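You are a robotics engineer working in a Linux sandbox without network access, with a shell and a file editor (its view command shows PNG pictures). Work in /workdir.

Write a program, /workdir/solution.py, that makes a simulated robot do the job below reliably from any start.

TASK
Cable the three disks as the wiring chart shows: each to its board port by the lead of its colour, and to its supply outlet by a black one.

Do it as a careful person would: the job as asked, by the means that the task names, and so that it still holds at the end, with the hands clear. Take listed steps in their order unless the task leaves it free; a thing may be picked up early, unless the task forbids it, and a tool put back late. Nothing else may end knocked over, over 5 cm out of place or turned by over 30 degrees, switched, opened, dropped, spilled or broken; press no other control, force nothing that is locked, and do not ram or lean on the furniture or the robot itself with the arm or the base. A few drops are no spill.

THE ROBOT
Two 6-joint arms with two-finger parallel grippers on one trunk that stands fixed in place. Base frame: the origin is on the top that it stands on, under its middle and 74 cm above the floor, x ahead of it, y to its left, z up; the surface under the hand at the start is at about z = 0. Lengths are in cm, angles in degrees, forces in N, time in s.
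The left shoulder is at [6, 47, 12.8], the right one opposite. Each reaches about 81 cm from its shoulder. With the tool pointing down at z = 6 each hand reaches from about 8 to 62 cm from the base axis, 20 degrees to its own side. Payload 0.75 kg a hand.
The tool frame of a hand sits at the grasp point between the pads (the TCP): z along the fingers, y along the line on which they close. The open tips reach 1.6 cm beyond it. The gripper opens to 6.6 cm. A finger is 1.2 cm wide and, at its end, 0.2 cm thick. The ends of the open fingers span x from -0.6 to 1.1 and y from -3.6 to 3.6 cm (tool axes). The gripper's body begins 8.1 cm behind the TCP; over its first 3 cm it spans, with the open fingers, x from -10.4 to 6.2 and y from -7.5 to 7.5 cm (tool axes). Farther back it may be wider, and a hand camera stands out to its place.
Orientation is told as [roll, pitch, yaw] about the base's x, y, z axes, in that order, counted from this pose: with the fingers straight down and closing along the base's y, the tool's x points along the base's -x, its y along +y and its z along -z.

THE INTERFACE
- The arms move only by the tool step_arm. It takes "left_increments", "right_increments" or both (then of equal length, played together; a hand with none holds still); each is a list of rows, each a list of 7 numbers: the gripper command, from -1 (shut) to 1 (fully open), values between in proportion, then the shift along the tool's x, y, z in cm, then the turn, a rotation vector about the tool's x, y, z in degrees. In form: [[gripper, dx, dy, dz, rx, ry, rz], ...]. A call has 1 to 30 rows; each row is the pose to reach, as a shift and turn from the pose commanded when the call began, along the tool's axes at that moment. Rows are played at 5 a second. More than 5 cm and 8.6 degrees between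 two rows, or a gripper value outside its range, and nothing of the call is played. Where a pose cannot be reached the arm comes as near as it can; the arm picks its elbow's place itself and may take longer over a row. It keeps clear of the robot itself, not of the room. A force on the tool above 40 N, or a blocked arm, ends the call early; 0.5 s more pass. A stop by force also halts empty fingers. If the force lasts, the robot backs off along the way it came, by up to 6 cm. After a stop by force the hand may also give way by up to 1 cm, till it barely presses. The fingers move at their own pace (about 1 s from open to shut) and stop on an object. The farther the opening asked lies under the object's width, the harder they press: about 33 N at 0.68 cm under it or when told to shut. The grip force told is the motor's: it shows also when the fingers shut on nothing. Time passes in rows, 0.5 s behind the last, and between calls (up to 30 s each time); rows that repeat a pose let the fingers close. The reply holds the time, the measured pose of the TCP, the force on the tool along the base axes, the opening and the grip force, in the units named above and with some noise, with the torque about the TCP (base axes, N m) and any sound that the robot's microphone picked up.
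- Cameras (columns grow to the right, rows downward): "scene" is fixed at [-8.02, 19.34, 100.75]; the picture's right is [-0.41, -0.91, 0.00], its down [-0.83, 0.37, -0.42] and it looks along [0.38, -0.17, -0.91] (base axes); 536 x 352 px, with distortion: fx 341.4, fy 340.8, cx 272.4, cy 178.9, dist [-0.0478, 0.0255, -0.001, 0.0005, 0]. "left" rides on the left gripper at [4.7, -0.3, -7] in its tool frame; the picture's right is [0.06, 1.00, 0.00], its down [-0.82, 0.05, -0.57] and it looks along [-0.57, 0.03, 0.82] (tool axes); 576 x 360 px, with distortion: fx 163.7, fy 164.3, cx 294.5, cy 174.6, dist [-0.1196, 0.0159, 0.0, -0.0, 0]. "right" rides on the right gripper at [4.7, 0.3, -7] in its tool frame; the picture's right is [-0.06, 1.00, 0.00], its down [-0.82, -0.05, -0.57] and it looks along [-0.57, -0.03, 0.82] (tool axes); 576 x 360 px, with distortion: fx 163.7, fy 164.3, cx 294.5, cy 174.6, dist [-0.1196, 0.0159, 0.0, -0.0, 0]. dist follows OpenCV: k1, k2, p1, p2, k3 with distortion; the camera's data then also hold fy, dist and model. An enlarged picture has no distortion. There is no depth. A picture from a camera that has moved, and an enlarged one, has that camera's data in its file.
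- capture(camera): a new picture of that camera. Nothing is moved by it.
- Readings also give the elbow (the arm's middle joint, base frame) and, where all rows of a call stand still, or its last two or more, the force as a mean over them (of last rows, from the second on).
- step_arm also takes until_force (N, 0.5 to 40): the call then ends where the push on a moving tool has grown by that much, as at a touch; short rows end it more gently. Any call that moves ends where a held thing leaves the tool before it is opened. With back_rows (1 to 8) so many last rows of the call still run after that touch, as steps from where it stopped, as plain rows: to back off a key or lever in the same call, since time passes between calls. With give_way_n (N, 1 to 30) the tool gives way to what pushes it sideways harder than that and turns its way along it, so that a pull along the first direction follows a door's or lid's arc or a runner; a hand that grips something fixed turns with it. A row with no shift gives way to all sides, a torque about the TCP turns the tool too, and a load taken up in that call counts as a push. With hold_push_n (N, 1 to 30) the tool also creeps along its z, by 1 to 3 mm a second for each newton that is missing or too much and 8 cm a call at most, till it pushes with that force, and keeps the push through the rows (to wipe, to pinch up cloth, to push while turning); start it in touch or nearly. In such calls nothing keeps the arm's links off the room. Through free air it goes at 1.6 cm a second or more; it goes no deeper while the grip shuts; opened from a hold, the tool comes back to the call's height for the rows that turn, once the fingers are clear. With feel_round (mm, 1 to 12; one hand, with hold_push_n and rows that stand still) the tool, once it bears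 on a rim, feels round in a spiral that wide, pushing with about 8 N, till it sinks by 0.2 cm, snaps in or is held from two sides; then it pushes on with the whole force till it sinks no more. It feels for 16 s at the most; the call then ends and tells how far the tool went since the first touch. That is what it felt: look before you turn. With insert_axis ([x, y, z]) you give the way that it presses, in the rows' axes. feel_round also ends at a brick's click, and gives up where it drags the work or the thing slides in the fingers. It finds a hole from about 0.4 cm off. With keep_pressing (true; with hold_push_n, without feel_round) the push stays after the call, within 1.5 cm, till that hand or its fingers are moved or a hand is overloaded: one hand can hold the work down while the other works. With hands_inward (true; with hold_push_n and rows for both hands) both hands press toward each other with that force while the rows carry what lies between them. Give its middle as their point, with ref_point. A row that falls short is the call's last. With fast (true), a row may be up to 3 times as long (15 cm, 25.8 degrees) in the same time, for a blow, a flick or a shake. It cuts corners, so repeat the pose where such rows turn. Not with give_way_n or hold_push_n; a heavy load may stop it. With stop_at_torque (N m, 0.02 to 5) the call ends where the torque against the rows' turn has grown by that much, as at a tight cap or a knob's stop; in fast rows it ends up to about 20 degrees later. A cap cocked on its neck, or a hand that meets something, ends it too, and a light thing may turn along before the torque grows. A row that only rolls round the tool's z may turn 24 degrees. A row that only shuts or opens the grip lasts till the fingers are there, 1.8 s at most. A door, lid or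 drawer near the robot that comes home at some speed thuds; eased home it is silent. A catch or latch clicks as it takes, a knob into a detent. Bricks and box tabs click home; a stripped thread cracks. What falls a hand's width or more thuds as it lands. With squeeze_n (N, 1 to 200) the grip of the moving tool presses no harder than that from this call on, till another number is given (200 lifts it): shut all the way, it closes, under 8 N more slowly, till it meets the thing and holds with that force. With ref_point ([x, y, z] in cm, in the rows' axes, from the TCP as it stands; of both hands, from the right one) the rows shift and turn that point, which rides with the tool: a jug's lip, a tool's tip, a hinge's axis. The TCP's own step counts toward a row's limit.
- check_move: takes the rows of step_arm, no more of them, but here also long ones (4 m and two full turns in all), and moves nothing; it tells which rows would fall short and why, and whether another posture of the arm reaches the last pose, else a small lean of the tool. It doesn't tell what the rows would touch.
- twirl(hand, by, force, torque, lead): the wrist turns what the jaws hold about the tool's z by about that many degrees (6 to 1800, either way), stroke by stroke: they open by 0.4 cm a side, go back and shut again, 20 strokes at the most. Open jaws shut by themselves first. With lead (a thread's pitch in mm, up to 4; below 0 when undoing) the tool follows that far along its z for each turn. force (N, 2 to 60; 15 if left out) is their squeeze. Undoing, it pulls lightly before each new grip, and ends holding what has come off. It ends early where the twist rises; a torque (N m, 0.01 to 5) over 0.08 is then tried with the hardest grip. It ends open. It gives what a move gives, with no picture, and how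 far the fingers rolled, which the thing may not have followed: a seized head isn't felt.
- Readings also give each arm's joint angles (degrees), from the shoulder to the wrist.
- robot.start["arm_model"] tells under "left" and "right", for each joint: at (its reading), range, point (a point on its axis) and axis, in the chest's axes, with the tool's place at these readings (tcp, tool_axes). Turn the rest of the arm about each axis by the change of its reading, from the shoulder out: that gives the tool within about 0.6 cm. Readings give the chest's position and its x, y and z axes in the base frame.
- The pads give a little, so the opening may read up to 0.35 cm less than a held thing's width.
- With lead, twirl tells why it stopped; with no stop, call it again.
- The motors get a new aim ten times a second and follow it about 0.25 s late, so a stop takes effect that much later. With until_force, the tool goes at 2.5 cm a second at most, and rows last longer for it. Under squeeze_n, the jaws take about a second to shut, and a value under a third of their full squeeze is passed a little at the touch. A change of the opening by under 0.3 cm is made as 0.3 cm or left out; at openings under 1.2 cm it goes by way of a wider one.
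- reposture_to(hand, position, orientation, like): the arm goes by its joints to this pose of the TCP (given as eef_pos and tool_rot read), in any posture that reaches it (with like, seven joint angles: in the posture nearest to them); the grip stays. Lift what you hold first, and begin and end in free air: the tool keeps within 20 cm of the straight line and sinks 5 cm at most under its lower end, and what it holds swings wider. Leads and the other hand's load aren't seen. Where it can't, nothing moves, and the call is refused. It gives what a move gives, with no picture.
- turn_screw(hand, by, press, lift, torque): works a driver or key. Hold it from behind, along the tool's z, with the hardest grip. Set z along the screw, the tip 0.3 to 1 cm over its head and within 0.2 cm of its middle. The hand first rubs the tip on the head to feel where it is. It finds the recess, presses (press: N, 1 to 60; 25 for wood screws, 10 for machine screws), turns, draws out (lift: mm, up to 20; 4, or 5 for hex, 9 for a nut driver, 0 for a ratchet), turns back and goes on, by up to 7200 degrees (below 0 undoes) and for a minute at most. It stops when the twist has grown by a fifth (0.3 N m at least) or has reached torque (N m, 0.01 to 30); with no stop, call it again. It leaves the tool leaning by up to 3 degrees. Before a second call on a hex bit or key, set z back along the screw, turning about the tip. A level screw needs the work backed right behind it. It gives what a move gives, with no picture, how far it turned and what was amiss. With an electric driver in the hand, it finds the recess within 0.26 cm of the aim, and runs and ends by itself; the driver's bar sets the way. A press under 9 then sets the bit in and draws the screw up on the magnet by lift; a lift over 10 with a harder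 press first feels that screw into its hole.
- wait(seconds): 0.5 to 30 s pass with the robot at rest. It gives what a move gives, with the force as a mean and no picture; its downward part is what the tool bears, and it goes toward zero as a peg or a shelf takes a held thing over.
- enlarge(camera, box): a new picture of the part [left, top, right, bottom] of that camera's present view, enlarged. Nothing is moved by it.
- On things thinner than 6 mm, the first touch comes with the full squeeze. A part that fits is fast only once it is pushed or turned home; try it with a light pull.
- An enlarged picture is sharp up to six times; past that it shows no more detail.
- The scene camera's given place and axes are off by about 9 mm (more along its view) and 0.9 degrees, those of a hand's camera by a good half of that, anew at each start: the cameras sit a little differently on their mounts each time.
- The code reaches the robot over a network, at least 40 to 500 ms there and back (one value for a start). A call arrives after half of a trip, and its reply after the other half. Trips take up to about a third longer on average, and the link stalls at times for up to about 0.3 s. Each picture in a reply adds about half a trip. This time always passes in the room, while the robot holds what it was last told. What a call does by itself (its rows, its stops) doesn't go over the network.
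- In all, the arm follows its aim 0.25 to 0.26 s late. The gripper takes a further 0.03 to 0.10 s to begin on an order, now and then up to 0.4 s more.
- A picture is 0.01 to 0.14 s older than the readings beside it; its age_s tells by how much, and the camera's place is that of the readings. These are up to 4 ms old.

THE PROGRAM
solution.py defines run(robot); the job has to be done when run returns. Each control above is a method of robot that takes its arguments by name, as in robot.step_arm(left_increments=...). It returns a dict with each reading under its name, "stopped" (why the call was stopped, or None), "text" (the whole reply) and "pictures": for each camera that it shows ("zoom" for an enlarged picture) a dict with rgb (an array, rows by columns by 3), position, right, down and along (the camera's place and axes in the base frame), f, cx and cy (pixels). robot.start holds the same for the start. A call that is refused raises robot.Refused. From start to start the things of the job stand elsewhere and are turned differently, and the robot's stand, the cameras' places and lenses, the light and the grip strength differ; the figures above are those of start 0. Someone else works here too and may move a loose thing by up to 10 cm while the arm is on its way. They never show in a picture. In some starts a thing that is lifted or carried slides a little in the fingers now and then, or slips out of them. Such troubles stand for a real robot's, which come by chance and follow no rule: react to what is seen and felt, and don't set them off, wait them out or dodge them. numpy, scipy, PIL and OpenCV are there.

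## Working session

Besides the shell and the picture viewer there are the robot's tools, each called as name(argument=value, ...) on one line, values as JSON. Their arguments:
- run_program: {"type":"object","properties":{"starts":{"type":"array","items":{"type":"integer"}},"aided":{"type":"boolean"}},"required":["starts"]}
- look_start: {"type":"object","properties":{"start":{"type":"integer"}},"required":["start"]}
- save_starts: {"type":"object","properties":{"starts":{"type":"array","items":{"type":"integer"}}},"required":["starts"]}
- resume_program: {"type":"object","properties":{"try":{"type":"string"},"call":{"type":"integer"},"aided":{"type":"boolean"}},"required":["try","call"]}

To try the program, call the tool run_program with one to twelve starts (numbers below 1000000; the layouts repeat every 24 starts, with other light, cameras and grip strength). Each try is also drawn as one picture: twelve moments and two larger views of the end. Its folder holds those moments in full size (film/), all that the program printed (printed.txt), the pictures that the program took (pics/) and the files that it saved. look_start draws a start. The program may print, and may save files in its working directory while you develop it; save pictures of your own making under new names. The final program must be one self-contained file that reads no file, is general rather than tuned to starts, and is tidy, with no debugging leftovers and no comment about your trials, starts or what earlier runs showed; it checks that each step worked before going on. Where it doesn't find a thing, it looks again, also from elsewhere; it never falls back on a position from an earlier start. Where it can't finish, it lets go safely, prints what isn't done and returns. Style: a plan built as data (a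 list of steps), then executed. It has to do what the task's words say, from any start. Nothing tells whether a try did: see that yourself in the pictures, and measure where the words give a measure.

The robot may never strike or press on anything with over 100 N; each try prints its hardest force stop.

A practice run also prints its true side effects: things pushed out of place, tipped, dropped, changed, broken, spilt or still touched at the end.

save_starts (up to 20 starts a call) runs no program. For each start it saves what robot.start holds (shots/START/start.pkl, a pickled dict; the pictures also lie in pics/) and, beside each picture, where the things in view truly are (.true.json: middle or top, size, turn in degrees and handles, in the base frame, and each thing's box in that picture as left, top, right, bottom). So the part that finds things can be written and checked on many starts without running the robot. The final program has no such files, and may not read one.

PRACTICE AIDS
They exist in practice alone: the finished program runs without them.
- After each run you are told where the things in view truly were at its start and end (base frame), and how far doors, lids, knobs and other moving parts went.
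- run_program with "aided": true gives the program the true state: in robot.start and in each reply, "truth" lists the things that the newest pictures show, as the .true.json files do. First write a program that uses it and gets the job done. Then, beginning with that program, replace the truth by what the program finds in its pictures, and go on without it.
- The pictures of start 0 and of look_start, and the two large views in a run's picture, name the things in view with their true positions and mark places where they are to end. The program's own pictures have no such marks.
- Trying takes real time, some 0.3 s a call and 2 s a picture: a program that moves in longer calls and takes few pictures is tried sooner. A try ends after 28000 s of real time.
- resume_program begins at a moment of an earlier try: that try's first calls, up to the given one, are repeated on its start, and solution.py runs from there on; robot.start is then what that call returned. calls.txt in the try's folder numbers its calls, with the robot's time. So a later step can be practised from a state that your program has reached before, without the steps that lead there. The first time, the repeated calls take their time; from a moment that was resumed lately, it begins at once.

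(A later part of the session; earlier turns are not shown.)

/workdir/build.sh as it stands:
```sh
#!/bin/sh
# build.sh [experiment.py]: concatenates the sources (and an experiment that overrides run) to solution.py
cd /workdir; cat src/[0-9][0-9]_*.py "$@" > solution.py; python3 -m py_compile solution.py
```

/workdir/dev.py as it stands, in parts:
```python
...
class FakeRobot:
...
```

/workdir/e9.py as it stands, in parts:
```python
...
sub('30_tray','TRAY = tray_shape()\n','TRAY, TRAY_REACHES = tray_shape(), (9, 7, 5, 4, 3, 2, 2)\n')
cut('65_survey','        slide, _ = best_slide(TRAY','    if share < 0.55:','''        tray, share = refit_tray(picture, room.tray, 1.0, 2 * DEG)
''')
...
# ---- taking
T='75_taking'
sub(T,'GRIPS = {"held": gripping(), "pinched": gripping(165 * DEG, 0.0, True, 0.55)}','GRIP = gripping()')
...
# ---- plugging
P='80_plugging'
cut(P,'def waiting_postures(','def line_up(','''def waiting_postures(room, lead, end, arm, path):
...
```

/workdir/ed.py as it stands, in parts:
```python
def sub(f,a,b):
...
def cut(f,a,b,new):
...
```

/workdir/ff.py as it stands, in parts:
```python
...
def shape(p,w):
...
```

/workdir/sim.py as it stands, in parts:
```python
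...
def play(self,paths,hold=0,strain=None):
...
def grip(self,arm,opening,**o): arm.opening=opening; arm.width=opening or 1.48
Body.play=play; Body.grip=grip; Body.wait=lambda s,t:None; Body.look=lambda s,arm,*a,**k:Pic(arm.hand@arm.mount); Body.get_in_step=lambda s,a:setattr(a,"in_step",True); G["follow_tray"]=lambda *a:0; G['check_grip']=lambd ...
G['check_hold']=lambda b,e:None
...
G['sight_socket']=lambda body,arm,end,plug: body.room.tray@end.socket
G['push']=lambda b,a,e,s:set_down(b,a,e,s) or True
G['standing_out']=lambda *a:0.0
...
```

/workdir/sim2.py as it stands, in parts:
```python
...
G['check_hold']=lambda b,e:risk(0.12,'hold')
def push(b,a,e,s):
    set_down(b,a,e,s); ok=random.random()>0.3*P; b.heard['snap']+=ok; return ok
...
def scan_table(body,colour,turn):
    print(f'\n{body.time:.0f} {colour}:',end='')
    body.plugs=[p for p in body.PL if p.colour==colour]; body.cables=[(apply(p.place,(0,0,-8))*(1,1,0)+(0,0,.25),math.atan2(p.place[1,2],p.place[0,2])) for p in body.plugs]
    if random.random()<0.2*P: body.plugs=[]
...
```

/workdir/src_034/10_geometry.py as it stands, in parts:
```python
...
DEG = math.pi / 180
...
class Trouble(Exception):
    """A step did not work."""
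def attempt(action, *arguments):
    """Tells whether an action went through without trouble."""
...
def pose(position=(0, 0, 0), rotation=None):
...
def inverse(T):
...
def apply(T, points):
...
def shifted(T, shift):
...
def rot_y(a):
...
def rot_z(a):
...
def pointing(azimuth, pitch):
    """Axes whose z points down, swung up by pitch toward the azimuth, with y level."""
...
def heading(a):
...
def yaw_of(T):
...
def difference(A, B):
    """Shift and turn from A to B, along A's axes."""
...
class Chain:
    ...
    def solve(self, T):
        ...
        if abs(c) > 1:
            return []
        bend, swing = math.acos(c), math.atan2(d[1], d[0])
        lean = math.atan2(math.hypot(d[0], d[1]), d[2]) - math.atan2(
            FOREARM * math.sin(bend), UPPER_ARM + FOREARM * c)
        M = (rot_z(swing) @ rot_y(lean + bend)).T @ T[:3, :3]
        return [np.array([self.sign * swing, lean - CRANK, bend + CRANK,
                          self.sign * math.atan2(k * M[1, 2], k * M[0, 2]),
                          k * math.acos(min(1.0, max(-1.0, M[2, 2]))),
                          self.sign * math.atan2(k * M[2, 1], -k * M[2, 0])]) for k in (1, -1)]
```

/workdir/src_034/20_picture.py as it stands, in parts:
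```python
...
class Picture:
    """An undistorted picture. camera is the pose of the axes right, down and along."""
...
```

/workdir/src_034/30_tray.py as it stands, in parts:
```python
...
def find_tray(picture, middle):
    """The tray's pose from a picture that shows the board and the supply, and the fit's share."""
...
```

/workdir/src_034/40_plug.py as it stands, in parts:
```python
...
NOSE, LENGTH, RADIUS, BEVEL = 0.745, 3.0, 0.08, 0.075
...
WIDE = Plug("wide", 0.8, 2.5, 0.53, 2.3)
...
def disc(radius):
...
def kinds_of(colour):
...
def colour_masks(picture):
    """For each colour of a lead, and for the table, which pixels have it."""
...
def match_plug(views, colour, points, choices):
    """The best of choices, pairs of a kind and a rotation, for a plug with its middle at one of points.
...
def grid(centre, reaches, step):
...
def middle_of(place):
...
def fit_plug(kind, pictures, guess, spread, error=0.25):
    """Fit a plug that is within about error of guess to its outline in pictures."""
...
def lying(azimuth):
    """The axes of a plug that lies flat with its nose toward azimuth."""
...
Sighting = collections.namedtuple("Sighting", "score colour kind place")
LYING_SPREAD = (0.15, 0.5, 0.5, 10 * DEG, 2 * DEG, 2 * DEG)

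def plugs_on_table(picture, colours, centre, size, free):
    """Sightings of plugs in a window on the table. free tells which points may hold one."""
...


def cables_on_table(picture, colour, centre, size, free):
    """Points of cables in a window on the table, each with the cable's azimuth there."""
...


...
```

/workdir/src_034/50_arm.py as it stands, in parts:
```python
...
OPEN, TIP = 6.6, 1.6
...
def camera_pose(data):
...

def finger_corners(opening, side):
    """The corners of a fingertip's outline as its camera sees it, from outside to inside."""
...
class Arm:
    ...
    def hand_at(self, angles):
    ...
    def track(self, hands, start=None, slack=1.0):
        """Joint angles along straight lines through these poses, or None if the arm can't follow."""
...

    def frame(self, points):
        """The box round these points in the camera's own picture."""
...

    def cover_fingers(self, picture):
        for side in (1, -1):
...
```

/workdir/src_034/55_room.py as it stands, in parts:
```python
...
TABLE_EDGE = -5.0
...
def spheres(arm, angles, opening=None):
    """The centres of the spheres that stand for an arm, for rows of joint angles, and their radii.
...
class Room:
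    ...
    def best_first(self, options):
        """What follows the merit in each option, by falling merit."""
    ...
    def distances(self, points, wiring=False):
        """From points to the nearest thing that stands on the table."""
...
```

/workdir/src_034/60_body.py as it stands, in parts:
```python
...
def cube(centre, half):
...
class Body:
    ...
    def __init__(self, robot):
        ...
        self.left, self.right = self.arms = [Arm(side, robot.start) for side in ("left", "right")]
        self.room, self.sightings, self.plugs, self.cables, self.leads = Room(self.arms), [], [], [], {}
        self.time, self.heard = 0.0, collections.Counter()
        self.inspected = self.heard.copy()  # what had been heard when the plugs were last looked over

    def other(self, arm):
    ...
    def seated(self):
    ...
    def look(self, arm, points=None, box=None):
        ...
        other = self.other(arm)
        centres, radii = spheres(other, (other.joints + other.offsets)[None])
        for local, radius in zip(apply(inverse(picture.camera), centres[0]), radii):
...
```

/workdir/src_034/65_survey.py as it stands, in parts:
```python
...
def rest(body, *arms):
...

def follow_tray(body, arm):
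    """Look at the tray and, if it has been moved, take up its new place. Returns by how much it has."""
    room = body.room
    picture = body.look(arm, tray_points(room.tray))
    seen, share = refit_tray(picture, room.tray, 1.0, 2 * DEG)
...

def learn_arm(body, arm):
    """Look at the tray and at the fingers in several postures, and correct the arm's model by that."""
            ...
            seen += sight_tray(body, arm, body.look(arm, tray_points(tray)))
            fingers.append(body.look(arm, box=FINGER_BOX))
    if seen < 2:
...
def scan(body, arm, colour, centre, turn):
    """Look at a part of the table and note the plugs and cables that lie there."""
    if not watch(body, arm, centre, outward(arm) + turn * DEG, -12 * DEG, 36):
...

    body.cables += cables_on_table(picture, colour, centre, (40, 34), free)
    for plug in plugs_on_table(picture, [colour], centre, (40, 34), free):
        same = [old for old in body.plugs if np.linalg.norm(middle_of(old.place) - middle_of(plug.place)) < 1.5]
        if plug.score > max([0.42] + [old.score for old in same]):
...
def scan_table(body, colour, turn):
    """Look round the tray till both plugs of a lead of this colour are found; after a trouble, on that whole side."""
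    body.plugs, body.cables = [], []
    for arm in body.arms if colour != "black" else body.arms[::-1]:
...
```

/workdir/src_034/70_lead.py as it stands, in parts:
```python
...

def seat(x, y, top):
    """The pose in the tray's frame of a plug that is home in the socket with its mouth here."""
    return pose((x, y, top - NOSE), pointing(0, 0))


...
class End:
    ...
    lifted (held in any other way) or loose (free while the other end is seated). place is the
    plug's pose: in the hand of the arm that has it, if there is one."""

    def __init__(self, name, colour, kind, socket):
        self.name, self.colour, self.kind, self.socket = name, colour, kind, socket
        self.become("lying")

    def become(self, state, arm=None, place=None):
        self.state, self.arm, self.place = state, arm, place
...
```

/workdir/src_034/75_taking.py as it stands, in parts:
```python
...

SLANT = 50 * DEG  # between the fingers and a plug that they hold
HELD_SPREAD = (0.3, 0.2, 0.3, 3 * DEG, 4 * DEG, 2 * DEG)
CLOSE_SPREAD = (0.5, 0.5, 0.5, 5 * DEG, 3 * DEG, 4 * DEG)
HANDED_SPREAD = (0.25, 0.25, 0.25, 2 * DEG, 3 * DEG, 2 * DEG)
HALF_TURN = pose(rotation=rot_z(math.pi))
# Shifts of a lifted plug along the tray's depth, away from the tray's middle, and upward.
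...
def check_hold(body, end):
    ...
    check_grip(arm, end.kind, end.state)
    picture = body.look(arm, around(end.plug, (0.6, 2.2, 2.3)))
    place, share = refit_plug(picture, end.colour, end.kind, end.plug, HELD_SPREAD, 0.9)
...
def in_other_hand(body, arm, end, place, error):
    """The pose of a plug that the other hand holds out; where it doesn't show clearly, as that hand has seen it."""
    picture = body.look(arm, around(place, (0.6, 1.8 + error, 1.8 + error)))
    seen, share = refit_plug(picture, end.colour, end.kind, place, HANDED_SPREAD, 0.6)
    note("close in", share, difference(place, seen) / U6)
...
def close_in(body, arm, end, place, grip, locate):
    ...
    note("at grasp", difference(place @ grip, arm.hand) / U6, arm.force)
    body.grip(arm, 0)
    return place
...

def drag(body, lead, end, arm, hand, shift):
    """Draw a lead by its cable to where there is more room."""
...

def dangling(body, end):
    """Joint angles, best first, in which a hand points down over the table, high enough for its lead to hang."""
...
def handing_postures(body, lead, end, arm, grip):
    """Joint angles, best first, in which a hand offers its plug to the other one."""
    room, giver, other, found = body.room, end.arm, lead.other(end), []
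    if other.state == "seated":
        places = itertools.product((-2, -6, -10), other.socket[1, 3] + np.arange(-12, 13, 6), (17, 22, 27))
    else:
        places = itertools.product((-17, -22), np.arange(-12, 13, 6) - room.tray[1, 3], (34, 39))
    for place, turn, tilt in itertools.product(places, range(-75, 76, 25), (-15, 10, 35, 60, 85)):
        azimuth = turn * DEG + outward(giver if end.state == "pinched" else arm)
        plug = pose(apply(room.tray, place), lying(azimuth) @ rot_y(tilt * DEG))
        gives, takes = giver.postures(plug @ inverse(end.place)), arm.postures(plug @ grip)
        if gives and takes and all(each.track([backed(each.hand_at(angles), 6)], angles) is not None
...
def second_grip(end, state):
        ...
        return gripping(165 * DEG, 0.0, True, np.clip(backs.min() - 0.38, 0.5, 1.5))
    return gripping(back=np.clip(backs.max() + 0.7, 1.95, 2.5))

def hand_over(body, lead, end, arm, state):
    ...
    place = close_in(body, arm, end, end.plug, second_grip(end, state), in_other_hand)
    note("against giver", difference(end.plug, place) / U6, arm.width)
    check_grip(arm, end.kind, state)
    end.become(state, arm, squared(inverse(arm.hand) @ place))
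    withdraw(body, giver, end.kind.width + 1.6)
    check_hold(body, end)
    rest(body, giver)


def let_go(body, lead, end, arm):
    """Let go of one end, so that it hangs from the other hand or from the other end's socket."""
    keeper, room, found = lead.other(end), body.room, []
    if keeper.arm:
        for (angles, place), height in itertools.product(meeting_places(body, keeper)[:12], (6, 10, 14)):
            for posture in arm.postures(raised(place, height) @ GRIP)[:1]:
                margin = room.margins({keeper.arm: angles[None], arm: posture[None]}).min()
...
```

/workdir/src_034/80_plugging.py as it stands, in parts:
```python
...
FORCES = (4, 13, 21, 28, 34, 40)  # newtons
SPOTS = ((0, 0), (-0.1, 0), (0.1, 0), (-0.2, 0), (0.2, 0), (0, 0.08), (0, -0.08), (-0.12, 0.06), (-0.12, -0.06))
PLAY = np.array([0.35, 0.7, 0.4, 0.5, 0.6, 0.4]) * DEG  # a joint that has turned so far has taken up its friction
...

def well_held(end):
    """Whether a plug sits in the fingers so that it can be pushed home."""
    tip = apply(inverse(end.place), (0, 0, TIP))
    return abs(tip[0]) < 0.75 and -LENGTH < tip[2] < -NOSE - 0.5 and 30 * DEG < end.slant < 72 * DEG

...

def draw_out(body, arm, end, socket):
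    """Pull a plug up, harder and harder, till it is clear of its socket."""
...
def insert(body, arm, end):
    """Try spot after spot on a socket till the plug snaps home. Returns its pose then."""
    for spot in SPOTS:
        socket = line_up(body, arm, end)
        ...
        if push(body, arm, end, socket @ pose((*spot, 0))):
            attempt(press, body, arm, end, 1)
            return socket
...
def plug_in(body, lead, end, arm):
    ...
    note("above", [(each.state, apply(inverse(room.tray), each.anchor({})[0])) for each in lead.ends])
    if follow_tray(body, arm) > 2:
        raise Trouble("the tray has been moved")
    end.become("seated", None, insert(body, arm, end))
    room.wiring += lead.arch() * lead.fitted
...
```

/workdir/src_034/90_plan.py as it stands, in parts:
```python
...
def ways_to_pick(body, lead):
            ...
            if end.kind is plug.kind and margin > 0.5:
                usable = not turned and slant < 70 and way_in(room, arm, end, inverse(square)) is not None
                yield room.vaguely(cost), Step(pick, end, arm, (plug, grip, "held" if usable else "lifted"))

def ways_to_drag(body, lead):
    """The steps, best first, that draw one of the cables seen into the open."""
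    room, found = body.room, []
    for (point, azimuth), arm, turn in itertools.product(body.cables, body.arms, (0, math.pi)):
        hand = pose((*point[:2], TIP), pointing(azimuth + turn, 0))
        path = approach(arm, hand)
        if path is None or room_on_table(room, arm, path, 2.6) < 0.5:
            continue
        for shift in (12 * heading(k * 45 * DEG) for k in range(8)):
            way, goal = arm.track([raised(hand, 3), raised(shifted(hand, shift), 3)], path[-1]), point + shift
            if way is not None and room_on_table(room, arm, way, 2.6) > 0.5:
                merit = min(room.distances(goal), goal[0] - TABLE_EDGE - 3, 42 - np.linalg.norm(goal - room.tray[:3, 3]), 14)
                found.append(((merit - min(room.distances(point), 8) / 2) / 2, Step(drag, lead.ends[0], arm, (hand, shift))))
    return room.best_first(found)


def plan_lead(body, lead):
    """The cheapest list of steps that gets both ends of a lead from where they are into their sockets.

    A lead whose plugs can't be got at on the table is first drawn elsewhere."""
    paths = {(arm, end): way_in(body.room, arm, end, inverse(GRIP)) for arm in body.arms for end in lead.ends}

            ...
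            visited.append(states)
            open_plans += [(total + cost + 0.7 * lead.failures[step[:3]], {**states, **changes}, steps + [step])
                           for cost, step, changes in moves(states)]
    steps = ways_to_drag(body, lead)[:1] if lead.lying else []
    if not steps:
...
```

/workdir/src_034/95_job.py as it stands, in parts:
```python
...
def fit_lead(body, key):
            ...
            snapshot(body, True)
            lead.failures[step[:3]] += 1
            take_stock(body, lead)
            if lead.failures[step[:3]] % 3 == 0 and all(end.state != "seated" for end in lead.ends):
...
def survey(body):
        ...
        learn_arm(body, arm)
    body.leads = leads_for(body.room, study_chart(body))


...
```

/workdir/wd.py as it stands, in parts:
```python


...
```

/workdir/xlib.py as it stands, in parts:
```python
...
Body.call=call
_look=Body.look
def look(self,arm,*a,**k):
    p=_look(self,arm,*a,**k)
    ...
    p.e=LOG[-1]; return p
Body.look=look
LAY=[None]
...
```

```bash
cd /workdir && export OMP_NUM_THREADS=1 && cat > e10.py <<'E'
from ed import *
# --- A, B: rim rule and sliding
cut('80_plugging','SPOTS = (','PLAY =','''# Where a nose is set down on a socket, try after try; y counts away from the socket next to it.
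SPOTS = ((0, 0), (-0.1, 0), (0, 0.9), (0.1, 0), (-0.35, 0.6), (0.35, 0.6), (0, -0.08), (-0.35, -0.3), (0, 0.08))
''')
cut('80_plugging','def push(','def draw_out','''def slide_in(body, arm, end, socket):
    """Slide a nose along a socket's rim to the middle, which pushes aside a cable that lies there."""
    for most in (1.2, 0.25, 0.2):
        shift = np.clip(socket[:3, 3] - end.plug[:3, 3], -most, most) * (1, 1, 0)
        if np.linalg.norm(shift) > 0.07:
            goal = reach(arm, shifted(arm.hand_at(arm.aim), shift))
            body.play({arm: np.linspace(arm.aim, goal, 4 + round(5 * most))[1:]}, 1, arm.strain)
            note("slide", difference(socket, end.plug) / U6, arm.force)


def push(body, arm, end, socket, spot):
    """Push a plug harder and harder, unless it stands on the socket's rim. Tells whether it has snapped home."""
    snaps, out = body.heard["snap"], math.inf
    set_down(body, arm, end, socket @ pose(spot))
    for force in FORCES:
        stopped = not attempt(press, body, arm, end, force)
        note("push", force, difference(socket, end.plug) / U6, arm.force)
        if force == FORCES[0] and not stopped and np.linalg.norm(difference(socket, end.plug)[:2]) > 0.25:
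            slide_in(body, arm, end, socket)
        out, before = -difference(socket, end.plug)[2], out
        if stopped or body.heard["snap"] > snaps or out > max(RIM, before) - 0.04:
            break
    return body.heard["snap"] > snaps


''')
cut('80_plugging','    for spot in SPOTS:','            attempt(press, body, arm, end, 1)','''    for x, y in SPOTS:
        socket = line_up(body, arm, end)
        note("spot", (x, y))
        if push(body, arm, end, socket, (x, -y if end.kind is WIDE else y, 0)):
''')
# --- G
sub('80_plugging','return abs(tip[0]) < 0.75 and -LENGTH < tip[2] < -NOSE - 0.5 and 30 * DEG < end.slant < 72 * DEG','return -1.1 < tip[0] < 0.6 and -LENGTH < tip[2] < -NOSE - 0.5 and 15 * DEG < end.slant < 78 * DEG')
# --- F: the scene camera watches the tray
sub('80_plugging','''    if follow_tray(body, arm) > 2:
        raise Trouble("the tray has been moved")
''','''    check_tray(body)
''')
cut('65_survey','def follow_tray','def learn_arm','''def check_tray(body):
    """See with the scene camera that the tray hasn't been moved; if it has, take up its new place.

    The first sighting tells how that camera sits on its mount."""
    room, corners = body.room, tray_points(body.room.tray)
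    picture = body.overlook(apply(room.tray, cube((0, 0, 4), (20, 25, 4))))
    seen, share = find_tray(picture, room.tray[:2, 3])
    if share > 0.65 and body.scene is None:
        body.scene = room.tray @ inverse(seen) @ picture.camera
    elif share > 0.65:
        move = pose((*apply(seen, (0, 0, 4))[:2], room.tray[2, 3]), rot_z(yaw_of(seen))) @ inverse(room.tray)
        note("tray", share, np.linalg.norm(apply(move, corners) - corners, axis=1).max())
        if np.linalg.norm(apply(move, corners) - corners, axis=1).max() > 1.2:
            room.tray = move @ room.tray
            for end in body.seated():
                end.place = move @ end.place
            raise Trouble("the tray has been moved")


''')
sub('95_job','''    body.leads = leads_for(body.room, study_chart(body))
''','''    check_tray(body)
    body.leads = leads_for(body.room, study_chart(body))
''')
cut('50_arm','    def frame(self, points):','    def cover_fingers','')
sub('50_arm','''def finger_corners(''','''def frame(lens, camera, points):
    """The box round these points in the picture of a camera with this lens and pose."""
    local = apply(inverse(camera), points)
    xy = local[:, :2] / np.maximum(local[:, 2:], 1.0)
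    r2 = np.minimum((xy ** 2).sum(1, keepdims=True), 6)
    pixels = xy * (1 + lens["dist"][0] * r2 + lens["dist"][1] * r2 ** 2) * lens["f"] + (lens["cx"], lens["cy"])
    size = np.array(lens["rgb"].shape[1::-1], float)
    low, high = np.clip(pixels.min(0), 0, size), np.clip(pixels.max(0), 0, size)
    half = size * max(((high - low) / size).max(), 1 / 6) / 2
    middle = np.clip((low + high) / 2, half, size - half)
    return np.r_[middle - half, middle + half].tolist()


def finger_corners(''')
sub('60_body','''        self.time, self.heard = 0.0, collections.Counter()
''','''        self.time, self.heard = 0.0, collections.Counter()
        self.scene = None  # the scene camera's true pose, once it is known
''')
# --- C
cut('60_body','    def look(self','        centres, radii = spheres(other','''    def overlook(self, points):
        """An enlarged picture of these points from the scene camera."""
        lens = self.robot.start["pictures"]["scene"]
        camera = camera_pose(lens) if self.scene is None else self.scene
        return Picture(self.call("enlarge", camera="scene", box=frame(lens, camera, points))["pictures"]["zoom"], camera)

    def peer(self, arm, points=None, box=None):
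        """An enlarged picture of these points from a hand's camera, with the fingers marked as covering."""
        box = box or frame(arm.lens, arm.hand @ arm.mount, points)
        data = self.call("enlarge", camera=arm.side, box=box)["pictures"]["zoom"]
        arm.reading = camera_pose(data) @ inverse(arm.given_mount)
        picture = Picture(data, arm.hand @ arm.mount)
        arm.cover_fingers(picture)
        return picture

    def look(self, arm, points):
        """As peer, for things farther off: the other arm is marked as covering, too."""
        picture, other = self.peer(arm, points), self.other(arm)
''')
sub('65_survey','body.look(arm, box=FINGER_BOX)','body.peer(arm, box=FINGER_BOX)')
sub('75_taking','picture = body.look(arm, around(end.plug, (0.6, 2.2, 2.3)))','picture = body.peer(arm, around(end.plug, (0.6, 2.2, 2.3)))')
sub('75_taking','''    picture = body.look(arm, around(place, (0.6, 1.8 + error, 1.8 + error)))
    seen, share''','''    picture = body.peer(arm, around(place, (0.6, 1.8 + error, 1.8 + error)))
    seen, share''')
# --- D
sub('75_taking','''    """Joint angles, best first, in which a hand offers its plug to the other one."""
    room, giver, other, found = body.room, end.arm, lead.other(end), []
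''','''    """Joint angles, best first, in which a hand offers its plug to the other one.

    The hand at the cable's side is above the plug, so that the cable doesn't get to lie on it."""
    room, giver, other, found = body.room, end.arm, lead.other(end), []
    roll = HALF_TURN if end.place[2, 0] + grip[0, 2] > 0 else np.eye(4)
''')
sub('75_taking','lying(azimuth) @ rot_y(tilt * DEG))\n','lying(azimuth) @ rot_y(tilt * DEG)) @ roll\n')
# --- E
cut('75_taking','    note("against giver"','def let_go','''    note("against giver", difference(end.plug, place) / U6, arm.width)
    if 0.12 < arm.width - end.kind.width < 0.5:  # shut on the other hand's fingertips
        body.grip(arm, end.kind.width + 1.6)
        body.nudge(arm, shifted(arm.hand, place[:3, 2] * (0.35 if state == "pinched" else -0.35)), speed=0.4)
        body.grip(arm, 0)
        note("again", difference(place @ second_grip(end, state), arm.hand) / U6, arm.width)
    check_grip(arm, end.kind, state)
    end.become(state, arm, squared(inverse(arm.hand) @ place))
    withdraw(body, giver, end.kind.width + 1.6, 8)
    rest(body, giver)
    check_hold(body, end)


''')
# --- J
sub('70_lead','''    plug's pose: in the hand of the arm that has it, if there is one."""
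''','''    plug's pose: in the hand of the arm that has it, if there is one. best_slant is the slant of the
    fingers with which an arm gets the plug to its socket."""
''')
sub('70_lead','''        self.become("lying")

''','''        self.best_slant = SLANT
        self.become("lying")

''')
sub('75_taking','SLANT = 50 * DEG  # between the fingers and a plug that they hold\n','')
sub('70_lead','\n\n\ndef seat(','\nSLANT = 50 * DEG  # between the fingers and a plug that they hold\n\n\ndef seat(')
sub('75_taking','return gripping(back=np.clip','return gripping(end.best_slant, back=np.clip')
sub('80_plugging','''def well_held(''','''def ways_in(body, end):
    """Choose the slant of the fingers for an end. Returns each arm's way to the socket with it, or None."""
    for end.best_slant in SLANT - np.arange(0, 29, 7) * DEG:
        paths = {arm: way_in(body.room, arm, end, inverse(gripping(end.best_slant))) for arm in body.arms}
        spare = (way_in(body.room, arm, end, inverse(gripping(end.best_slant + 5 * DEG))) for arm in body.arms)
        if any(path is not None for path in spare):
            break
    return paths


def well_held(''')
cut('80_plugging','''    room = body.room
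    rest(body, body.other(arm))''','    body.grip(arm, 0)','''    room, grip = body.room, gripping(end.best_slant)
    rest(body, body.other(arm))
    arm.opening = end.kind.width + 1.0
    path = way_in(room, arm, end, inverse(backed(grip, 3)))
    if path is None:
        raise Trouble(f"the {arm.side} arm can't reach {end.name}")
    body.travel({arm: path[0]})
    check_tray(body)
    body.nudge(arm, backed(room.tray @ end.socket @ grip, 3))
    place = sight_socket(body, arm, end, end.place)
    for distance in (1.5, 0.5, 0):
        body.nudge(arm, backed(place @ grip, distance), speed=0.6)
''')
sub('90_plan','paths = {(arm, end): way_in(body.room, arm, end, inverse(GRIP)) for arm in body.arms for end in lead.ends}','paths = {(arm, end): path for end in lead.ends for arm, path in ways_in(body, end).items()}')
sub('90_plan','usable = not turned and slant < 70 and way_in(room, arm, end, inverse(square)) is not None','usable = slant == 50 or (slant < 70 and way_in(room, arm, end, inverse(square)) is not None)')
# --- K
sub('90_plan','0.7 * lead.failures[step[:3]], {','0.7 * lead.failures[step[:3]] ** 2, {')
# --- H
cut('90_plan','def ways_to_drag','def plan_lead','''def ways_to_drag(body, lead):
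    """The steps, best first, that draw a lead into the open by one of the handles seen."""
    room, found = body.room, []
    for (point, azimuth, opening), arm, turn, pitch in itertools.product(body.handles, body.arms, (0, math.pi), (0, 30 * DEG)):
        hand = backed(pose((*point[:2], 0.6 * math.sin(pitch)), pointing(azimuth + turn, pitch)), TIP)
        path = approach(arm, hand)
        if path is None or room_on_table(room, arm, path, opening) < 0.5:
            continue
        for shift in (12 * heading(k * 45 * DEG) for k in range(8)):
            goal = point + shift
            merit = min(room.distances(goal), goal[0] - TABLE_EDGE - 3, 42 - np.linalg.norm(goal - room.tray[:3, 3]), 14)
            found.append(((merit - min(room.distances(point), 8) / 2) / 2 - pitch, (path[-1], arm, hand, shift, opening)))
    for angles, arm, hand, shift, opening in room.best_first(found):
        way = arm.track([raised(hand, 3), raised(shifted(hand, shift), 3)], angles)
        if way is not None and room_on_table(room, arm, way, opening) > 0.5:
            yield Step(drag, lead.ends[0], arm, (hand, shift, opening))


''')
sub('90_plan','''    A lead whose plugs can't be got at on the table is first drawn elsewhere."""
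''','''    There may be none."""
''')
sub('90_plan','def plan_lead(body, lead):','def cheapest_steps(body, lead):')
cut('90_plan','    steps = ways_to_drag(body, lead)[:1]',None,'''    return []


def plan_lead(body, lead):
    """The next steps for a lead. One that can't be picked off the table where it lies is drawn elsewhere."""
    steps = cheapest_steps(body, lead)
    if lead.lying and (not steps or lead.failures[pick] > 1):
        lead.failures[pick] = 0
        steps = list(itertools.islice(ways_to_drag(body, lead), 1)) or steps
    if not steps:
        raise Trouble("there is no way to fit it")
    return steps


''')
sub('95_job','''            lead.failures[step[:3]] += 1
''','''            lead.failures.update([step[:3], step.action])
''')
cut('75_taking','def drag(','def dangling','''def drag(body, lead, end, arm, hand, shift, opening):
    """Draw a lead to where there is more room."""
    rest(body, body.other(arm))
    arm.opening = opening
    close_in(body, arm, end, hand, np.eye(4), lambda *_: hand)
    body.glide(arm, raised(hand, 3), raised(shifted(hand, shift), 3), raised(shifted(hand, shift), 1), speed=1.5)
    withdraw(body, arm, opening)


''')
sub('60_body','self.plugs, self.cables,','self.plugs, self.handles,')
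sub('65_survey','body.plugs, body.cables = [], []','body.plugs, body.handles = [], []')
sub('65_survey','''note the plugs and cables that lie there."""''','''note the plugs that lie there, and handles.

    A handle is a point of a cable or a plug, with its azimuth and an opening that takes it."""''')
sub('65_survey','''    body.cables += cables_on_table(picture, colour, centre, (40, 34), free)
    for plug in plugs_on_table(picture, [colour], centre, (40, 34), free):
''','''    body.handles += [(*cable, 2.6) for cable in cables_on_table(picture, colour, centre, (40, 34), free)]
    for plug in plugs_on_table(picture, colour, centre, (40, 34), free):
        body.handles.append((middle_of(plug.place), math.atan2(plug.place[1, 2], plug.place[0, 2]), plug.kind.width + 2.4))
''')
cut('40_plug','def plugs_on_table','def cables_on_table','''def plugs_on_table(picture, colour, centre, size, free):
    """Sightings of plugs in a window on the table. free tells which points may hold one."""
    step, masks, eye = 0.1, colour_masks(picture), picture.camera[:3, 3]
    plane, cells, found = pose((*centre[:2], 0.5)), (np.array(size) / step).astype(int), []
    flat, shown = picture.flat(masks[colour], plane, cells, step)
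    depth = ndimage.distance_transform_edt(cv2.morphologyEx(
        ((flat > 0.5) & shown).astype(np.uint8), cv2.MORPH_CLOSE, disc(1))) * step
    depth = cv2.GaussianBlur(depth, (0, 0), 2.0)
    choices = [(kind, lying(azimuth * DEG)) for kind in kinds_of(colour) for azimuth in range(0, 360, 10)]
    for row, column in np.argwhere((depth > 0.4) & (depth < 1.6) & (depth >= cv2.dilate(depth, disc(14)))):
        point = apply(plane, (*((column, row) - (cells - 1) / 2) * step, 0))
        if not free(point):
            continue
        score, kind, place = match_plug([(picture, masks)], colour, grid(point, (0.9, 0.9, 0), 0.1), choices)
        if score > 0.5:
            ray = middle_of(place) - eye
            place = shifted(place, ray * ((kind.thickness / 2 - eye[2]) / ray[2] - 1))
            place, share = fit_plug(kind, [picture], place, LYING_SPREAD)
            found.append(Sighting(score * share, colour, kind, place))
    return found


''')
sub('/workdir/xlib.py','_look=Body.look','_look=Body.peer'); sub('/workdir/xlib.py','Body.look=look','Body.peer=look')
sub('/workdir/sim.py','Body.look=lambda','Body.look=Body.peer=lambda'); sub('/workdir/sim.py','follow_tray','check_tray'); sub('/workdir/sim.py','lambda b,a,e,s:set_down','lambda b,a,e,s,spot:set_down')
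sub('/workdir/sim2.py','def push(b,a,e,s):','def push(b,a,e,s,spot):'); sub('/workdir/sim2.py','body.cables=','body.handles='); sub('/workdir/sim2.py','p.place[0,2])) for p','p.place[0,2]),2.6) for p')
E
python3 e10.py && ./build.sh wd.py xlib.py && python3 chk.py; (python3 sim.py "(16,6,18,20)" v > /tmp/a.txt 2>&1 & python3 sim.py "(4,7,8,11,13)" > /tmp/b.txt 2>&1; wait; cat /tmp/a.txt /tmp/b.txt)
```

```text
twice ['refit_plug', 'Body', 'scan_table', 'run', 'os']
undefined ['count', 'side', 'tilt', 'twist', 'x']
unused []
unused methods []
unread attrs []
16 [ 28.24 -26.62] 19s rows 3427 singular 14
   yel2: pick-l0 take-r1 let_-l0 hand-l1 take-r0 plug-r0 hand-r1 plug-r1
   blu3: pick-l0 take-r1 let_-l0 hand-l1 take-r0 plug-r0 hand-r1 plug-r1
   bla3: pick-r1 hand-l1 take-r0 plug-r0 hand-r1 plug-r1
   bla2: pick-r1 hand-l1 take-r0 plug-r0 hand-r1 plug-r1
   bla1: !!there is no way to fit it @plan_lead
   red1: pick-r1 hand-l1 take-r0 plug-r0 hand-r1 plug-r1
6 [27.93  0.53] 22s rows 3281 singular 65
   yel2: pick-l1 take-r0 plug-r0 plug-l1
   blu3: pick-l1 take-r0 plug-r0 plug-l1
   bla3: pick-r1 hand-l1 take-r0 plug-r0 hand-r1 plug-r1
   bla2: pick-r1 take-l0 plug-l0 plug-r1
   bla1: pick-r1 take-l0 plug-l0 plug-r1
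   red1: pick-l1 hand-r1 take-l0 plug-l0 hand-l1 plug-l1
18 [33.92 -5.32] 19s rows 3401 singular 59
   yel2: pick-l1 take-r0 plug-r0 plug-l1
   blu3: pick-l1 take-r0 plug-r0 plug-l1
   bla3: pick-r1 hand-l1 take-r0 plug-r0 hand-r1 plug-r1
   bla2: pick-r1 hand-l1 take-r0 plug-r0 hand-r1 plug-r1
   bla1: pick-r1 take-l0 plug-l0 plug-r1
   red1: pick-l0 take-r1 plug-l0 plug-r1
20 [24.85 -2.25] 23s rows 3031 singular 23
   yel2: pick-l0 take-r1 plug-l0 plug-r1
   blu3: pick-l1 take-r0 plug-r0 plug-l1
   bla3: pick-r1 hand-l1 take-r0 plug-r0 hand-r1 plug-r1
   bla2: pick-r1 take-l0 plug-l0 plug-r1
   bla1: pick-r1 take-l0 plug-l0 plug-r1
   red1: pick-l0 take-r1 plug-l0 plug-r1
4 [36.78  0.38] 17s rows 3431 singular 29
   
7 [ 32.37 -10.37] 32s rows 3043 singular 70
   bla1: pick-r1 take-l0 !!there is no free way for the arm @take/close_in/travel
8 [27.61 -5.87] 23s rows 3331 singular 46
   
11 [28.5  -0.35] 29s rows 3290 singular 51
   bla2: pick-r1 take-l0 plug-l0[5s] plug-r1
   bla1: pick-r1 take-l0[5s] plug-l0 plug-r1
13 [32.33 -5.79] 19s rows 3243 singular 57
   
```

```bash
cd /workdir && export OMP_NUM_THREADS=1 && cat > x11.py <<'E'


_insert=insert
def insert(body,arm,end):
    global FORCES
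    F=FORCES; FORCES=F[:2]
    try:
        for x,y in ((0,0.9),(-0.35,0.6),(0.35,0.6),(-0.35,-0.3)):
            socket=line_up(body,arm,end); note('spot',(x,y))
            push(body,arm,end,socket,(x,y,0)); draw_out(body,arm,end,socket)
    finally: FORCES=F
    return _insert(body,arm,end)
JOB=[(survey,),(fit_lead,(2,'data'))]; CAP=520
E
./build.sh wd.py xlib.py x11.py && python3 sim2.py "(1,16)" 1 2>&1 | tail -42 | cut -c1-160
```

```text
727 black:  pick-r1  hand_o-l1  take-r0
   ! black lead from power disk 2 to supply outlet 2: injected hold
   ! <lambda>: injected hold
   ! <lambda>: injected grip
   ! <lambda>: injected hold
   ! <lambda>: injected grip
833 black:  pick-r1
   ! black lead from power disk 2 to supply outlet 2: injected stop
854 black:  pick-r1  hand_o-l1  take-r0  plug_i-r0  hand_o-r1  plug_i-r1
1022 black:  pick-r1  hand_o-l1
   ! black lead from power disk 1 to supply outlet 1: injected grip  hand_o-l1
   ! <lambda>: injected hold
   ! black lead from power disk 1 to supply outlet 1: injected hold  take-r0  plug_i-r0  hand_o-r1
   ! black lead from power disk 1 to supply outlet 1: injected grip  hand_o-r1
   ! black lead from power disk 1 to supply outlet 1: injected grip
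   ! <lambda>: injected hold  hand_o-r1
   ! <lambda>: injected hold  plug_i-r1
1262 red:  pick-r1  hand_o-l1
   ! red lead from data disk 1 to board port 1: injected hold  take-r0  plug_i-r0  hand_o-r1
   ! red lead from data disk 1 to board port 1: injected grip  hand_o-r1  plug_i-r1
   ! inspect: injected stop
   ! The plug has come out of board port 3.
   ! The plug has come out of power disk 3.  unplug-r0  hand_o-l0  take-r1  plug_i-r1  hand_o-r0
   ! blue lead from data disk 3 to board port 3: injected hold
   ! <lambda>: injected hold  hand_o-r0  plug_i-r0
   ! blue lead from data disk 3 to board port 3: injected hold  plug_i-r0
   ! blue lead from data disk 3 to board port 3: injected hold  plug_i-r0
   ! blue lead from data disk 3 to board port 3: injected hold  plug_i-r0
   ! blue lead from data disk 3 to board port 3: injected hold
   ! <lambda>: injected hold  plug_i-r0
   ! blue lead from data disk 3 to board port 3: injected hold  plug_i-r0
   ! blue lead from data disk 3 to board port 3: injected stop  plug_i-r0  unplug-r1
   ! black lead from power disk 3 to supply outlet 3: injected grip
   ! withdraw: injected stop  unplug-r1  hand_o-l1  take-r0  plug_i-r0  hand_o-r1
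   ! black lead from power disk 3 to supply outlet 3: injected grip  hand_o-r1  plug_i-r1
   ! The plug has come out of data disk 3.  unplug-r1  hand_o-l1
   ! blue lead from data disk 3 to board port 3: injected grip  hand_o-l1  take-r0  plug_i-r0  hand_o-r1
   ! blue lead from data disk 3 to board port 3: injected hold  plug_i-r1
   ! blue lead from data disk 3 to board port 3: injected hold  plug_i-r1
   ! The plug has come out of power disk 1.
   ! Not done: black lead from power disk 1 to supply outlet 1.
== layout 16 time 2388 real 72 [True, False, True, True, True, True]
```

```bash
cd /workdir && export OMP_NUM_THREADS=1 && cat > t43.py <<'E'
import dev,re
from dev import *
dev.note=print
n=13;d=f'runs/034_start{n}'; o=pickle.load(open(d+'/log.pkl','rb'))
fs=sorted(glob.glob(d+'/pics/*_zoom.json')); pos=[tuple(json.load(open(f))['position']) for f in fs]; sc=max(set(pos),key=pos.count); fs=[f for f,p in zip(fs,pos) if p==sc]
R=FakeRobot(n); R.Refused=KeyError; it=iter(fs)
def enl(camera,box):
    f=next(it); c=json.load(open(f)); c['rgb']=cv2.imread(f[:-5]+'.png')[...,::-1].copy(); print(np.round(box)); return dict(text='',pictures=dict(zoom=c))
R.enlarge=enl; b=Body(R); b.room.tray=o['layout'][0]
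for k in range(3): check_tray(b)
b.room.tray=pose((5,-7,0))@b.room.tray@pose(rotation=rot_z(0.2)); attempt(check_tray,b); print(difference(b.room.tray,o['layout'][0]))
E
python3 t43.py
```

```text
[198.  92. 440. 251.]
[194.  88. 437. 248.]
tray 0.7900403768506057 0.048622570466195246
[194.  88. 437. 248.]
tray 0.892328398384926 0.01795856079521467
[216.  94. 509. 286.]
tray 0.9057873485868102 12.641585254831014
check_tray: the tray has been moved
[0.   0.03 0.   0.   0.   0.  ]
```

run_program(starts=[1,3,5,9,16,17], aided=true)

```text
start 1: the program ran to its end; ended at 441 s after 242 calls; force stops 0; side effects: none; picture: runs/035_start1/film.png
truly, at the start (base frame, cm): red data lead middle [25.0, 29.5, 0.2]; red data plug middle [24.0, 21.3, 0.4], turned 113.0 degrees; red data plug middle [28.8, 21.1, 0.4], turned 89.0 degrees; black power lead middle [23.6, -38.5, 0.3]; black power plug middle [17.2, -31.5, 0.4], turned -62.0 degrees; black power plug middle [21.4, -29.2, 0.6], turned -62.0 degrees; yellow data lead middle [33.7, 28.6, 0.3]; yellow data plug middle [33.8, 19.2, 0.4], turned 101.0 degrees; yellow data plug middle [38.4, 20.6, 0.4], turned 84.0 degrees; black power lead middle [32.4, -36.9, 0.3]; black power plug middle [30.0, -27.6, 0.4], turned -90.0 degrees; black power plug middle [34.8, -27.8, 0.6], turned -92.0 degrees; blue data lead middle [39.3, 23.2, 0.2]; blue data plug middle [38.7, 13.7, 0.4], turned 100.0 degrees; blue data plug middle [43.4, 14.6, 0.4], turned 101.0 degrees; black power lead middle [40.3, -41.8, 0.3]
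truly, at the end (base frame, cm): red data lead middle [24.9, 29.5, 0.2]; red data plug middle [24.0, 21.3, 0.4], turned 115.0 degrees; red data plug middle [28.7, 21.0, 0.4], turned 97.0 degrees; black power lead middle [23.6, -38.5, 0.3]; black power plug middle [17.2, -31.5, 0.4], turned -62.0 degrees; black power plug middle [21.4, -29.2, 0.6], turned -62.0 degrees; yellow data lead middle [34.3, -1.6, 16.1]; yellow data plug middle [40.3, -4.7, 12.9], turned 179.0 degrees; yellow data plug middle [31.6, 1.9, 3.4], turned -3.0 degrees; black power lead middle [32.4, -36.9, 0.3]; black power plug middle [30.0, -27.6, 0.4], turned -90.0 degrees; black power plug middle [34.8, -27.8, 0.6], turned -92.0 degrees; blue data lead middle [37.0, -6.2, 11.9]; blue data plug middle [41.6, -5.5, 6.6], turned -96.0 degrees; blue data plug middle [38.2, -3.5, 2.3], turned -79.0 degrees; black power lead middle [40.3, -41.8, 0.3]
441 Not done: red lead from data disk 1 to board port 1.
441 Not done: black lead from power disk 1 to supply outlet 1.
441 Not done: black lead from power disk 2 to supply outlet 2.
441 Not done: blue lead from data disk 3 to board port 3.
441 Not done: black lead from power disk 3 to supply outlet 3.
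441 END t=441 real=769 cpu=14 {'snap': 2}

start 3: the program ran to its end; ended at 522 s after 241 calls; force stops 0; side effects: rig yellow lead a is still touched; picture: runs/035_start3/film.png
truly, at the start (base frame, cm): red data lead middle [17.9, 26.1, 0.2]; red data plug middle [17.3, 16.6, 0.4], turned 101.0 degrees; red data plug middle [22.0, 17.5, 0.4], turned 101.0 degrees; black power lead middle [17.2, -26.4, 0.3]; black power plug middle [12.6, -18.0, 0.4], turned -76.0 degrees; black power plug middle [17.3, -16.9, 0.6], turned -76.0 degrees; yellow data lead middle [35.6, 22.7, 0.2]; yellow data plug middle [32.1, 14.1, 0.4], turned 84.0 degrees; yellow data plug middle [36.8, 13.1, 0.4], turned 75.0 degrees; black power lead middle [33.0, -37.0, 0.3]; black power plug middle [31.2, -27.6, 0.4], turned -94.0 degrees; black power plug middle [36.0, -27.9, 0.6], turned -94.0 degrees; blue data lead middle [40.9, 27.7, 0.2]; blue data plug middle [38.6, 18.4, 0.4], turned 91.0 degrees; blue data plug middle [43.4, 18.5, 0.4], turned 91.0 degrees; black power lead middle [44.2, -42.3, 0.3]
truly, at the end (base frame, cm): red data lead middle [17.9, 26.1, 0.2]; red data plug middle [17.3, 16.6, 0.4], turned 101.0 degrees; red data plug middle [22.0, 17.5, 0.4], turned 101.0 degrees; black power lead middle [17.2, -26.4, 0.3]; black power plug middle [12.6, -18.0, 0.4], turned -76.0 degrees; black power plug middle [17.3, -16.9, 0.6], turned -76.0 degrees; yellow data lead middle [39.1, 0.2, 13.1]; yellow data plug middle [32.8, 0.9, 3.9], turned -3.0 degrees; yellow data plug middle [41.4, -5.9, 12.8], turned 179.0 degrees; black power lead middle [33.0, -37.0, 0.3]; black power plug middle [31.2, -27.6, 0.4], turned -94.0 degrees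; black power plug middle [36.0, -27.9, 0.6], turned -94.0 degrees; blue data lead middle [40.9, 27.6, 0.2]; blue data plug middle [39.2, 18.4, 0.4], turned 94.0 degrees; blue data plug middle [43.4, 18.5, 0.4], turned 92.0 degrees; black power lead middle [44.2, -42.3, 0.3]
522 ENOUGH
522 END t=522 real=623 cpu=14 {'snap': 1}

start 5: the program ran to its end; ended at 416 s after 243 calls; force stops 0; side effects: none; picture: runs/035_start5/film.png
truly, at the start (base frame, cm): red data lead middle [-5.4, 18.4, 0.2]; red data plug middle [-2.2, 9.4, 0.4], turned 124.0 degrees; red data plug middle [1.8, 12.1, 0.4], turned 124.0 degrees; black power lead middle [-1.9, -29.0, 0.3]; black power plug middle [0.9, -19.9, 0.4], turned -121.0 degrees; yellow data lead middle [23.4, 28.5, 0.2]; yellow data plug middle [20.5, 19.8, 0.4], turned 95.0 degrees; yellow data plug middle [25.3, 19.1, 0.4], turned 81.0 degrees; black power lead middle [20.5, -39.4, 0.3]; black power plug middle [19.8, -29.9, 0.4], turned -100.0 degrees; black power plug middle [24.5, -30.8, 0.6], turned -100.0 degrees; blue data lead middle [31.5, 27.1, 0.2]; blue data plug middle [29.8, 17.7, 0.4], turned 94.0 degrees; blue data plug middle [34.6, 18.1, 0.4], turned 94.0 degrees; black power lead middle [33.1, -36.6, 0.3]; black power plug middle [32.1, -27.2, 0.4], turned -98.0 degrees
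truly, at the end (base frame, cm): red data lead middle [-5.4, 18.4, 0.2]; red data plug middle [-2.2, 9.4, 0.4], turned 124.0 degrees; red data plug middle [1.8, 12.1, 0.4], turned 124.0 degrees; black power lead middle [-1.9, -29.0, 0.3]; black power plug middle [0.9, -19.9, 0.4], turned -121.0 degrees; yellow data lead middle [27.8, 2.3, 12.6]; yellow data plug middle [21.8, 1.7, 3.4], turned 5.0 degrees; yellow data plug middle [31.1, -3.9, 12.9], turned -175.0 degrees; black power lead middle [20.5, -39.4, 0.3]; black power plug middle [19.8, -29.9, 0.4], turned -100.0 degrees; black power plug middle [24.5, -30.8, 0.6], turned -100.0 degrees; blue data lead middle [31.7, 27.1, 0.2]; blue data plug middle [29.9, 17.7, 0.4], turned 89.0 degrees; blue data plug middle [34.6, 18.1, 0.4], turned 93.0 degrees; black power lead middle [33.1, -36.6, 0.3]; black power plug middle [32.1, -27.2, 0.4], turned -98.0 degrees
397 yellow lead from data disk 2 to board port 2: left arm hasn't followed
400 withdraw: left arm hasn't followed
400 get_in_step: reposture_to was refused: it found no way there; nothing moved
416 Not done: red lead from data disk 1 to board port 1.
416 Not done: black lead from power disk 1 to supply outlet 1.
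416 Not done: black lead from power disk 2 to supply outlet 2.
416 Not done: blue lead from data disk 3 to board port 3.
416 Not done: black lead from power disk 3 to supply outlet 3.
416 END t=416 real=535 cpu=13 {'snap': 2}

start 9: the program ran to its end; ended at 437 s after 248 calls; force stops 0; side effects: none; picture: runs/035_start9/film.png
truly, at the start (base frame, cm): red data lead middle [11.5, 28.4, 0.2]; red data plug middle [11.8, 18.9, 0.4], turned 107.0 degrees; red data plug middle [16.4, 20.2, 0.4], turned 107.0 degrees; black power lead middle [5.4, -18.1, 0.3]; black power plug middle [5.7, -8.6, 0.4], turned -106.0 degrees; black power plug middle [10.3, -9.9, 0.6], turned -107.0 degrees; yellow data lead middle [29.2, 30.2, 0.4]; yellow data plug middle [23.5, 22.1, 0.4], turned 168.0 degrees; yellow data plug middle [28.5, 21.0, 0.4], turned 104.0 degrees; black power lead middle [25.3, -33.0, 0.3]; black power plug middle [25.8, -23.5, 0.4], turned -108.0 degrees; black power plug middle [30.4, -25.0, 0.6], turned -108.0 degrees; blue data lead middle [36.4, 31.3, 0.3]; blue data plug middle [39.8, 22.4, 0.4], turned 130.0 degrees; blue data plug middle [43.9, 25.1, 0.4], turned 171.0 degrees; black power lead middle [37.2, -33.9, 0.3]
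truly, at the end (base frame, cm): red data lead middle [11.5, 28.4, 0.2]; red data plug middle [11.8, 18.9, 0.4], turned 107.0 degrees; red data plug middle [16.4, 20.2, 0.4], turned 107.0 degrees; black power lead middle [5.4, -18.1, 0.3]; black power plug middle [5.7, -8.6, 0.4], turned -106.0 degrees; black power plug middle [10.3, -9.9, 0.6], turned -107.0 degrees; yellow data lead middle [32.2, 5.7, 14.2]; yellow data plug middle [38.0, 1.8, 12.8], turned 7.0 degrees; yellow data plug middle [28.3, 7.0, 3.4], turned -172.0 degrees; black power lead middle [25.3, -33.0, 0.3]; black power plug middle [25.8, -23.5, 0.4], turned -108.0 degrees; black power plug middle [30.4, -25.0, 0.6], turned -108.0 degrees; blue data lead middle [28.6, 24.3, 0.2]; blue data plug middle [37.1, 20.5, 0.4], turned 172.0 degrees; blue data plug middle [38.3, 24.6, 0.4], turned 172.0 degrees; black power lead middle [37.2, -33.9, 0.3]
437 Not done: red lead from data disk 1 to board port 1.
437 Not done: black lead from power disk 1 to supply outlet 1.
437 Not done: black lead from power disk 2 to supply outlet 2.
437 Not done: blue lead from data disk 3 to board port 3.
437 Not done: black lead from power disk 3 to supply outlet 3.
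437 END t=437 real=560 cpu=13 {'snap': 2}

start 16: the program ran to its end; ended at 521 s after 248 calls; force stops 0; side effects: rig yellow lead b is still touched; picture: runs/035_start16/film.png
truly, at the start (base frame, cm): red data lead middle [14.9, 6.6, 0.2]; red data plug middle [17.1, -2.7, 0.4], turned 118.0 degrees; red data plug middle [21.4, -0.4, 0.4], turned 118.0 degrees; black power lead middle [19.9, -59.4, 0.3]; black power plug middle [21.2, -50.0, 0.4], turned -112.0 degrees; black power plug middle [25.6, -51.8, 0.6], turned -112.0 degrees; yellow data lead middle [36.2, 4.3, 0.2]; yellow data plug middle [31.9, -4.3, 0.4], turned 78.0 degrees; yellow data plug middle [36.6, -5.3, 0.4], turned 78.0 degrees; black power lead middle [33.6, -58.7, 0.3]; black power plug middle [31.5, -49.4, 0.4], turned -92.0 degrees; black power plug middle [36.3, -49.6, 0.6], turned -92.0 degrees; blue data lead middle [53.8, 2.7, 0.2]; blue data plug middle [51.4, -6.5, 0.4], turned 90.0 degrees; blue data plug middle [56.2, -6.5, 0.4], turned 90.0 degrees; black power lead middle [43.1, -60.0, 0.3]
truly, at the end (base frame, cm): red data lead middle [14.9, 6.6, 0.2]; red data plug middle [17.1, -2.7, 0.4], turned 118.0 degrees; red data plug middle [21.4, -0.4, 0.4], turned 118.0 degrees; black power lead middle [19.9, -59.4, 0.3]; black power plug middle [25.6, -51.8, 0.6], turned -112.0 degrees; yellow data lead middle [29.2, -20.0, 15.1]; yellow data plug middle [35.9, -23.6, 12.8], turned 9.0 degrees; yellow data plug middle [25.8, -17.9, 4.1], turned -171.0 degrees; black power lead middle [33.6, -58.7, 0.3]; black power plug middle [31.5, -49.4, 0.4], turned -92.0 degrees; black power plug middle [36.3, -49.6, 0.6], turned -92.0 degrees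; blue data lead middle [53.8, 2.7, 0.2]; blue data plug middle [51.4, -6.5, 0.4], turned 90.0 degrees; blue data plug middle [56.2, -6.5, 0.4], turned 90.0 degrees; black power lead middle [43.1, -60.0, 0.3]; black power plug middle [42.5, -50.5, 0.4], turned -101.0 degrees
521 ENOUGH
521 END t=521 real=622 cpu=17 {'snap': 1}

start 17: the program ran to its end; ended at 433 s after 226 calls; force stops 0; side effects: none; picture: runs/035_start17/film.png
truly, at the start (base frame, cm): red data lead middle [21.9, 23.8, 0.2]; red data plug middle [17.3, 15.4, 0.4], turned 76.0 degrees; red data plug middle [21.9, 14.3, 0.4], turned 76.0 degrees; black power lead middle [21.0, -36.9, 0.3]; black power plug middle [14.8, -29.6, 0.4], turned -64.0 degrees; black power plug middle [19.2, -27.5, 0.6], turned -64.0 degrees; yellow data lead middle [28.9, 24.5, 0.2]; yellow data plug middle [26.6, 15.2, 0.4], turned 91.0 degrees; yellow data plug middle [31.4, 15.3, 0.4], turned 91.0 degrees; black power lead middle [39.6, -39.4, 0.6]; black power plug middle [31.4, -34.7, 0.4], turned -43.0 degrees; black power plug middle [34.8, -31.0, 0.6], turned -47.0 degrees; blue data lead middle [42.8, 23.2, 0.2]; blue data plug middle [44.1, 13.7, 0.4], turned 112.0 degrees; blue data plug middle [48.5, 15.6, 0.4], turned 112.0 degrees; black power lead middle [43.6, -39.1, 0.3]
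truly, at the end (base frame, cm): red data lead middle [21.6, 23.8, 0.2]; red data plug middle [17.3, 15.4, 0.4], turned 77.0 degrees; red data plug middle [21.8, 14.2, 0.4], turned 85.0 degrees; black power lead middle [21.0, -36.9, 0.3]; black power plug middle [14.8, -29.6, 0.4], turned -64.0 degrees; black power plug middle [19.2, -27.5, 0.6], turned -64.0 degrees; yellow data lead middle [38.6, -1.3, 16.1]; yellow data plug middle [44.6, -4.6, 12.8], turned -176.0 degrees; yellow data plug middle [35.4, 1.4, 3.4], turned 2.0 degrees; black power lead middle [39.6, -39.4, 0.6]; black power plug middle [31.4, -34.7, 0.4], turned -43.0 degrees; black power plug middle [34.8, -31.0, 0.6], turned -47.0 degrees; blue data lead middle [42.8, 23.2, 0.2]; blue data plug middle [44.1, 13.7, 0.4], turned 112.0 degrees; blue data plug middle [48.5, 15.6, 0.4], turned 112.0 degrees; black power lead middle [43.6, -39.1, 0.3]
433 Not done: red lead from data disk 1 to board port 1.
433 Not done: black lead from power disk 1 to supply outlet 1.
433 Not done: black lead from power disk 2 to supply outlet 2.
433 Not done: blue lead from data disk 3 to board port 3.
433 Not done: black lead from power disk 3 to supply outlet 3.
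433 END t=433 real=541 cpu=13 {'snap': 2}
```

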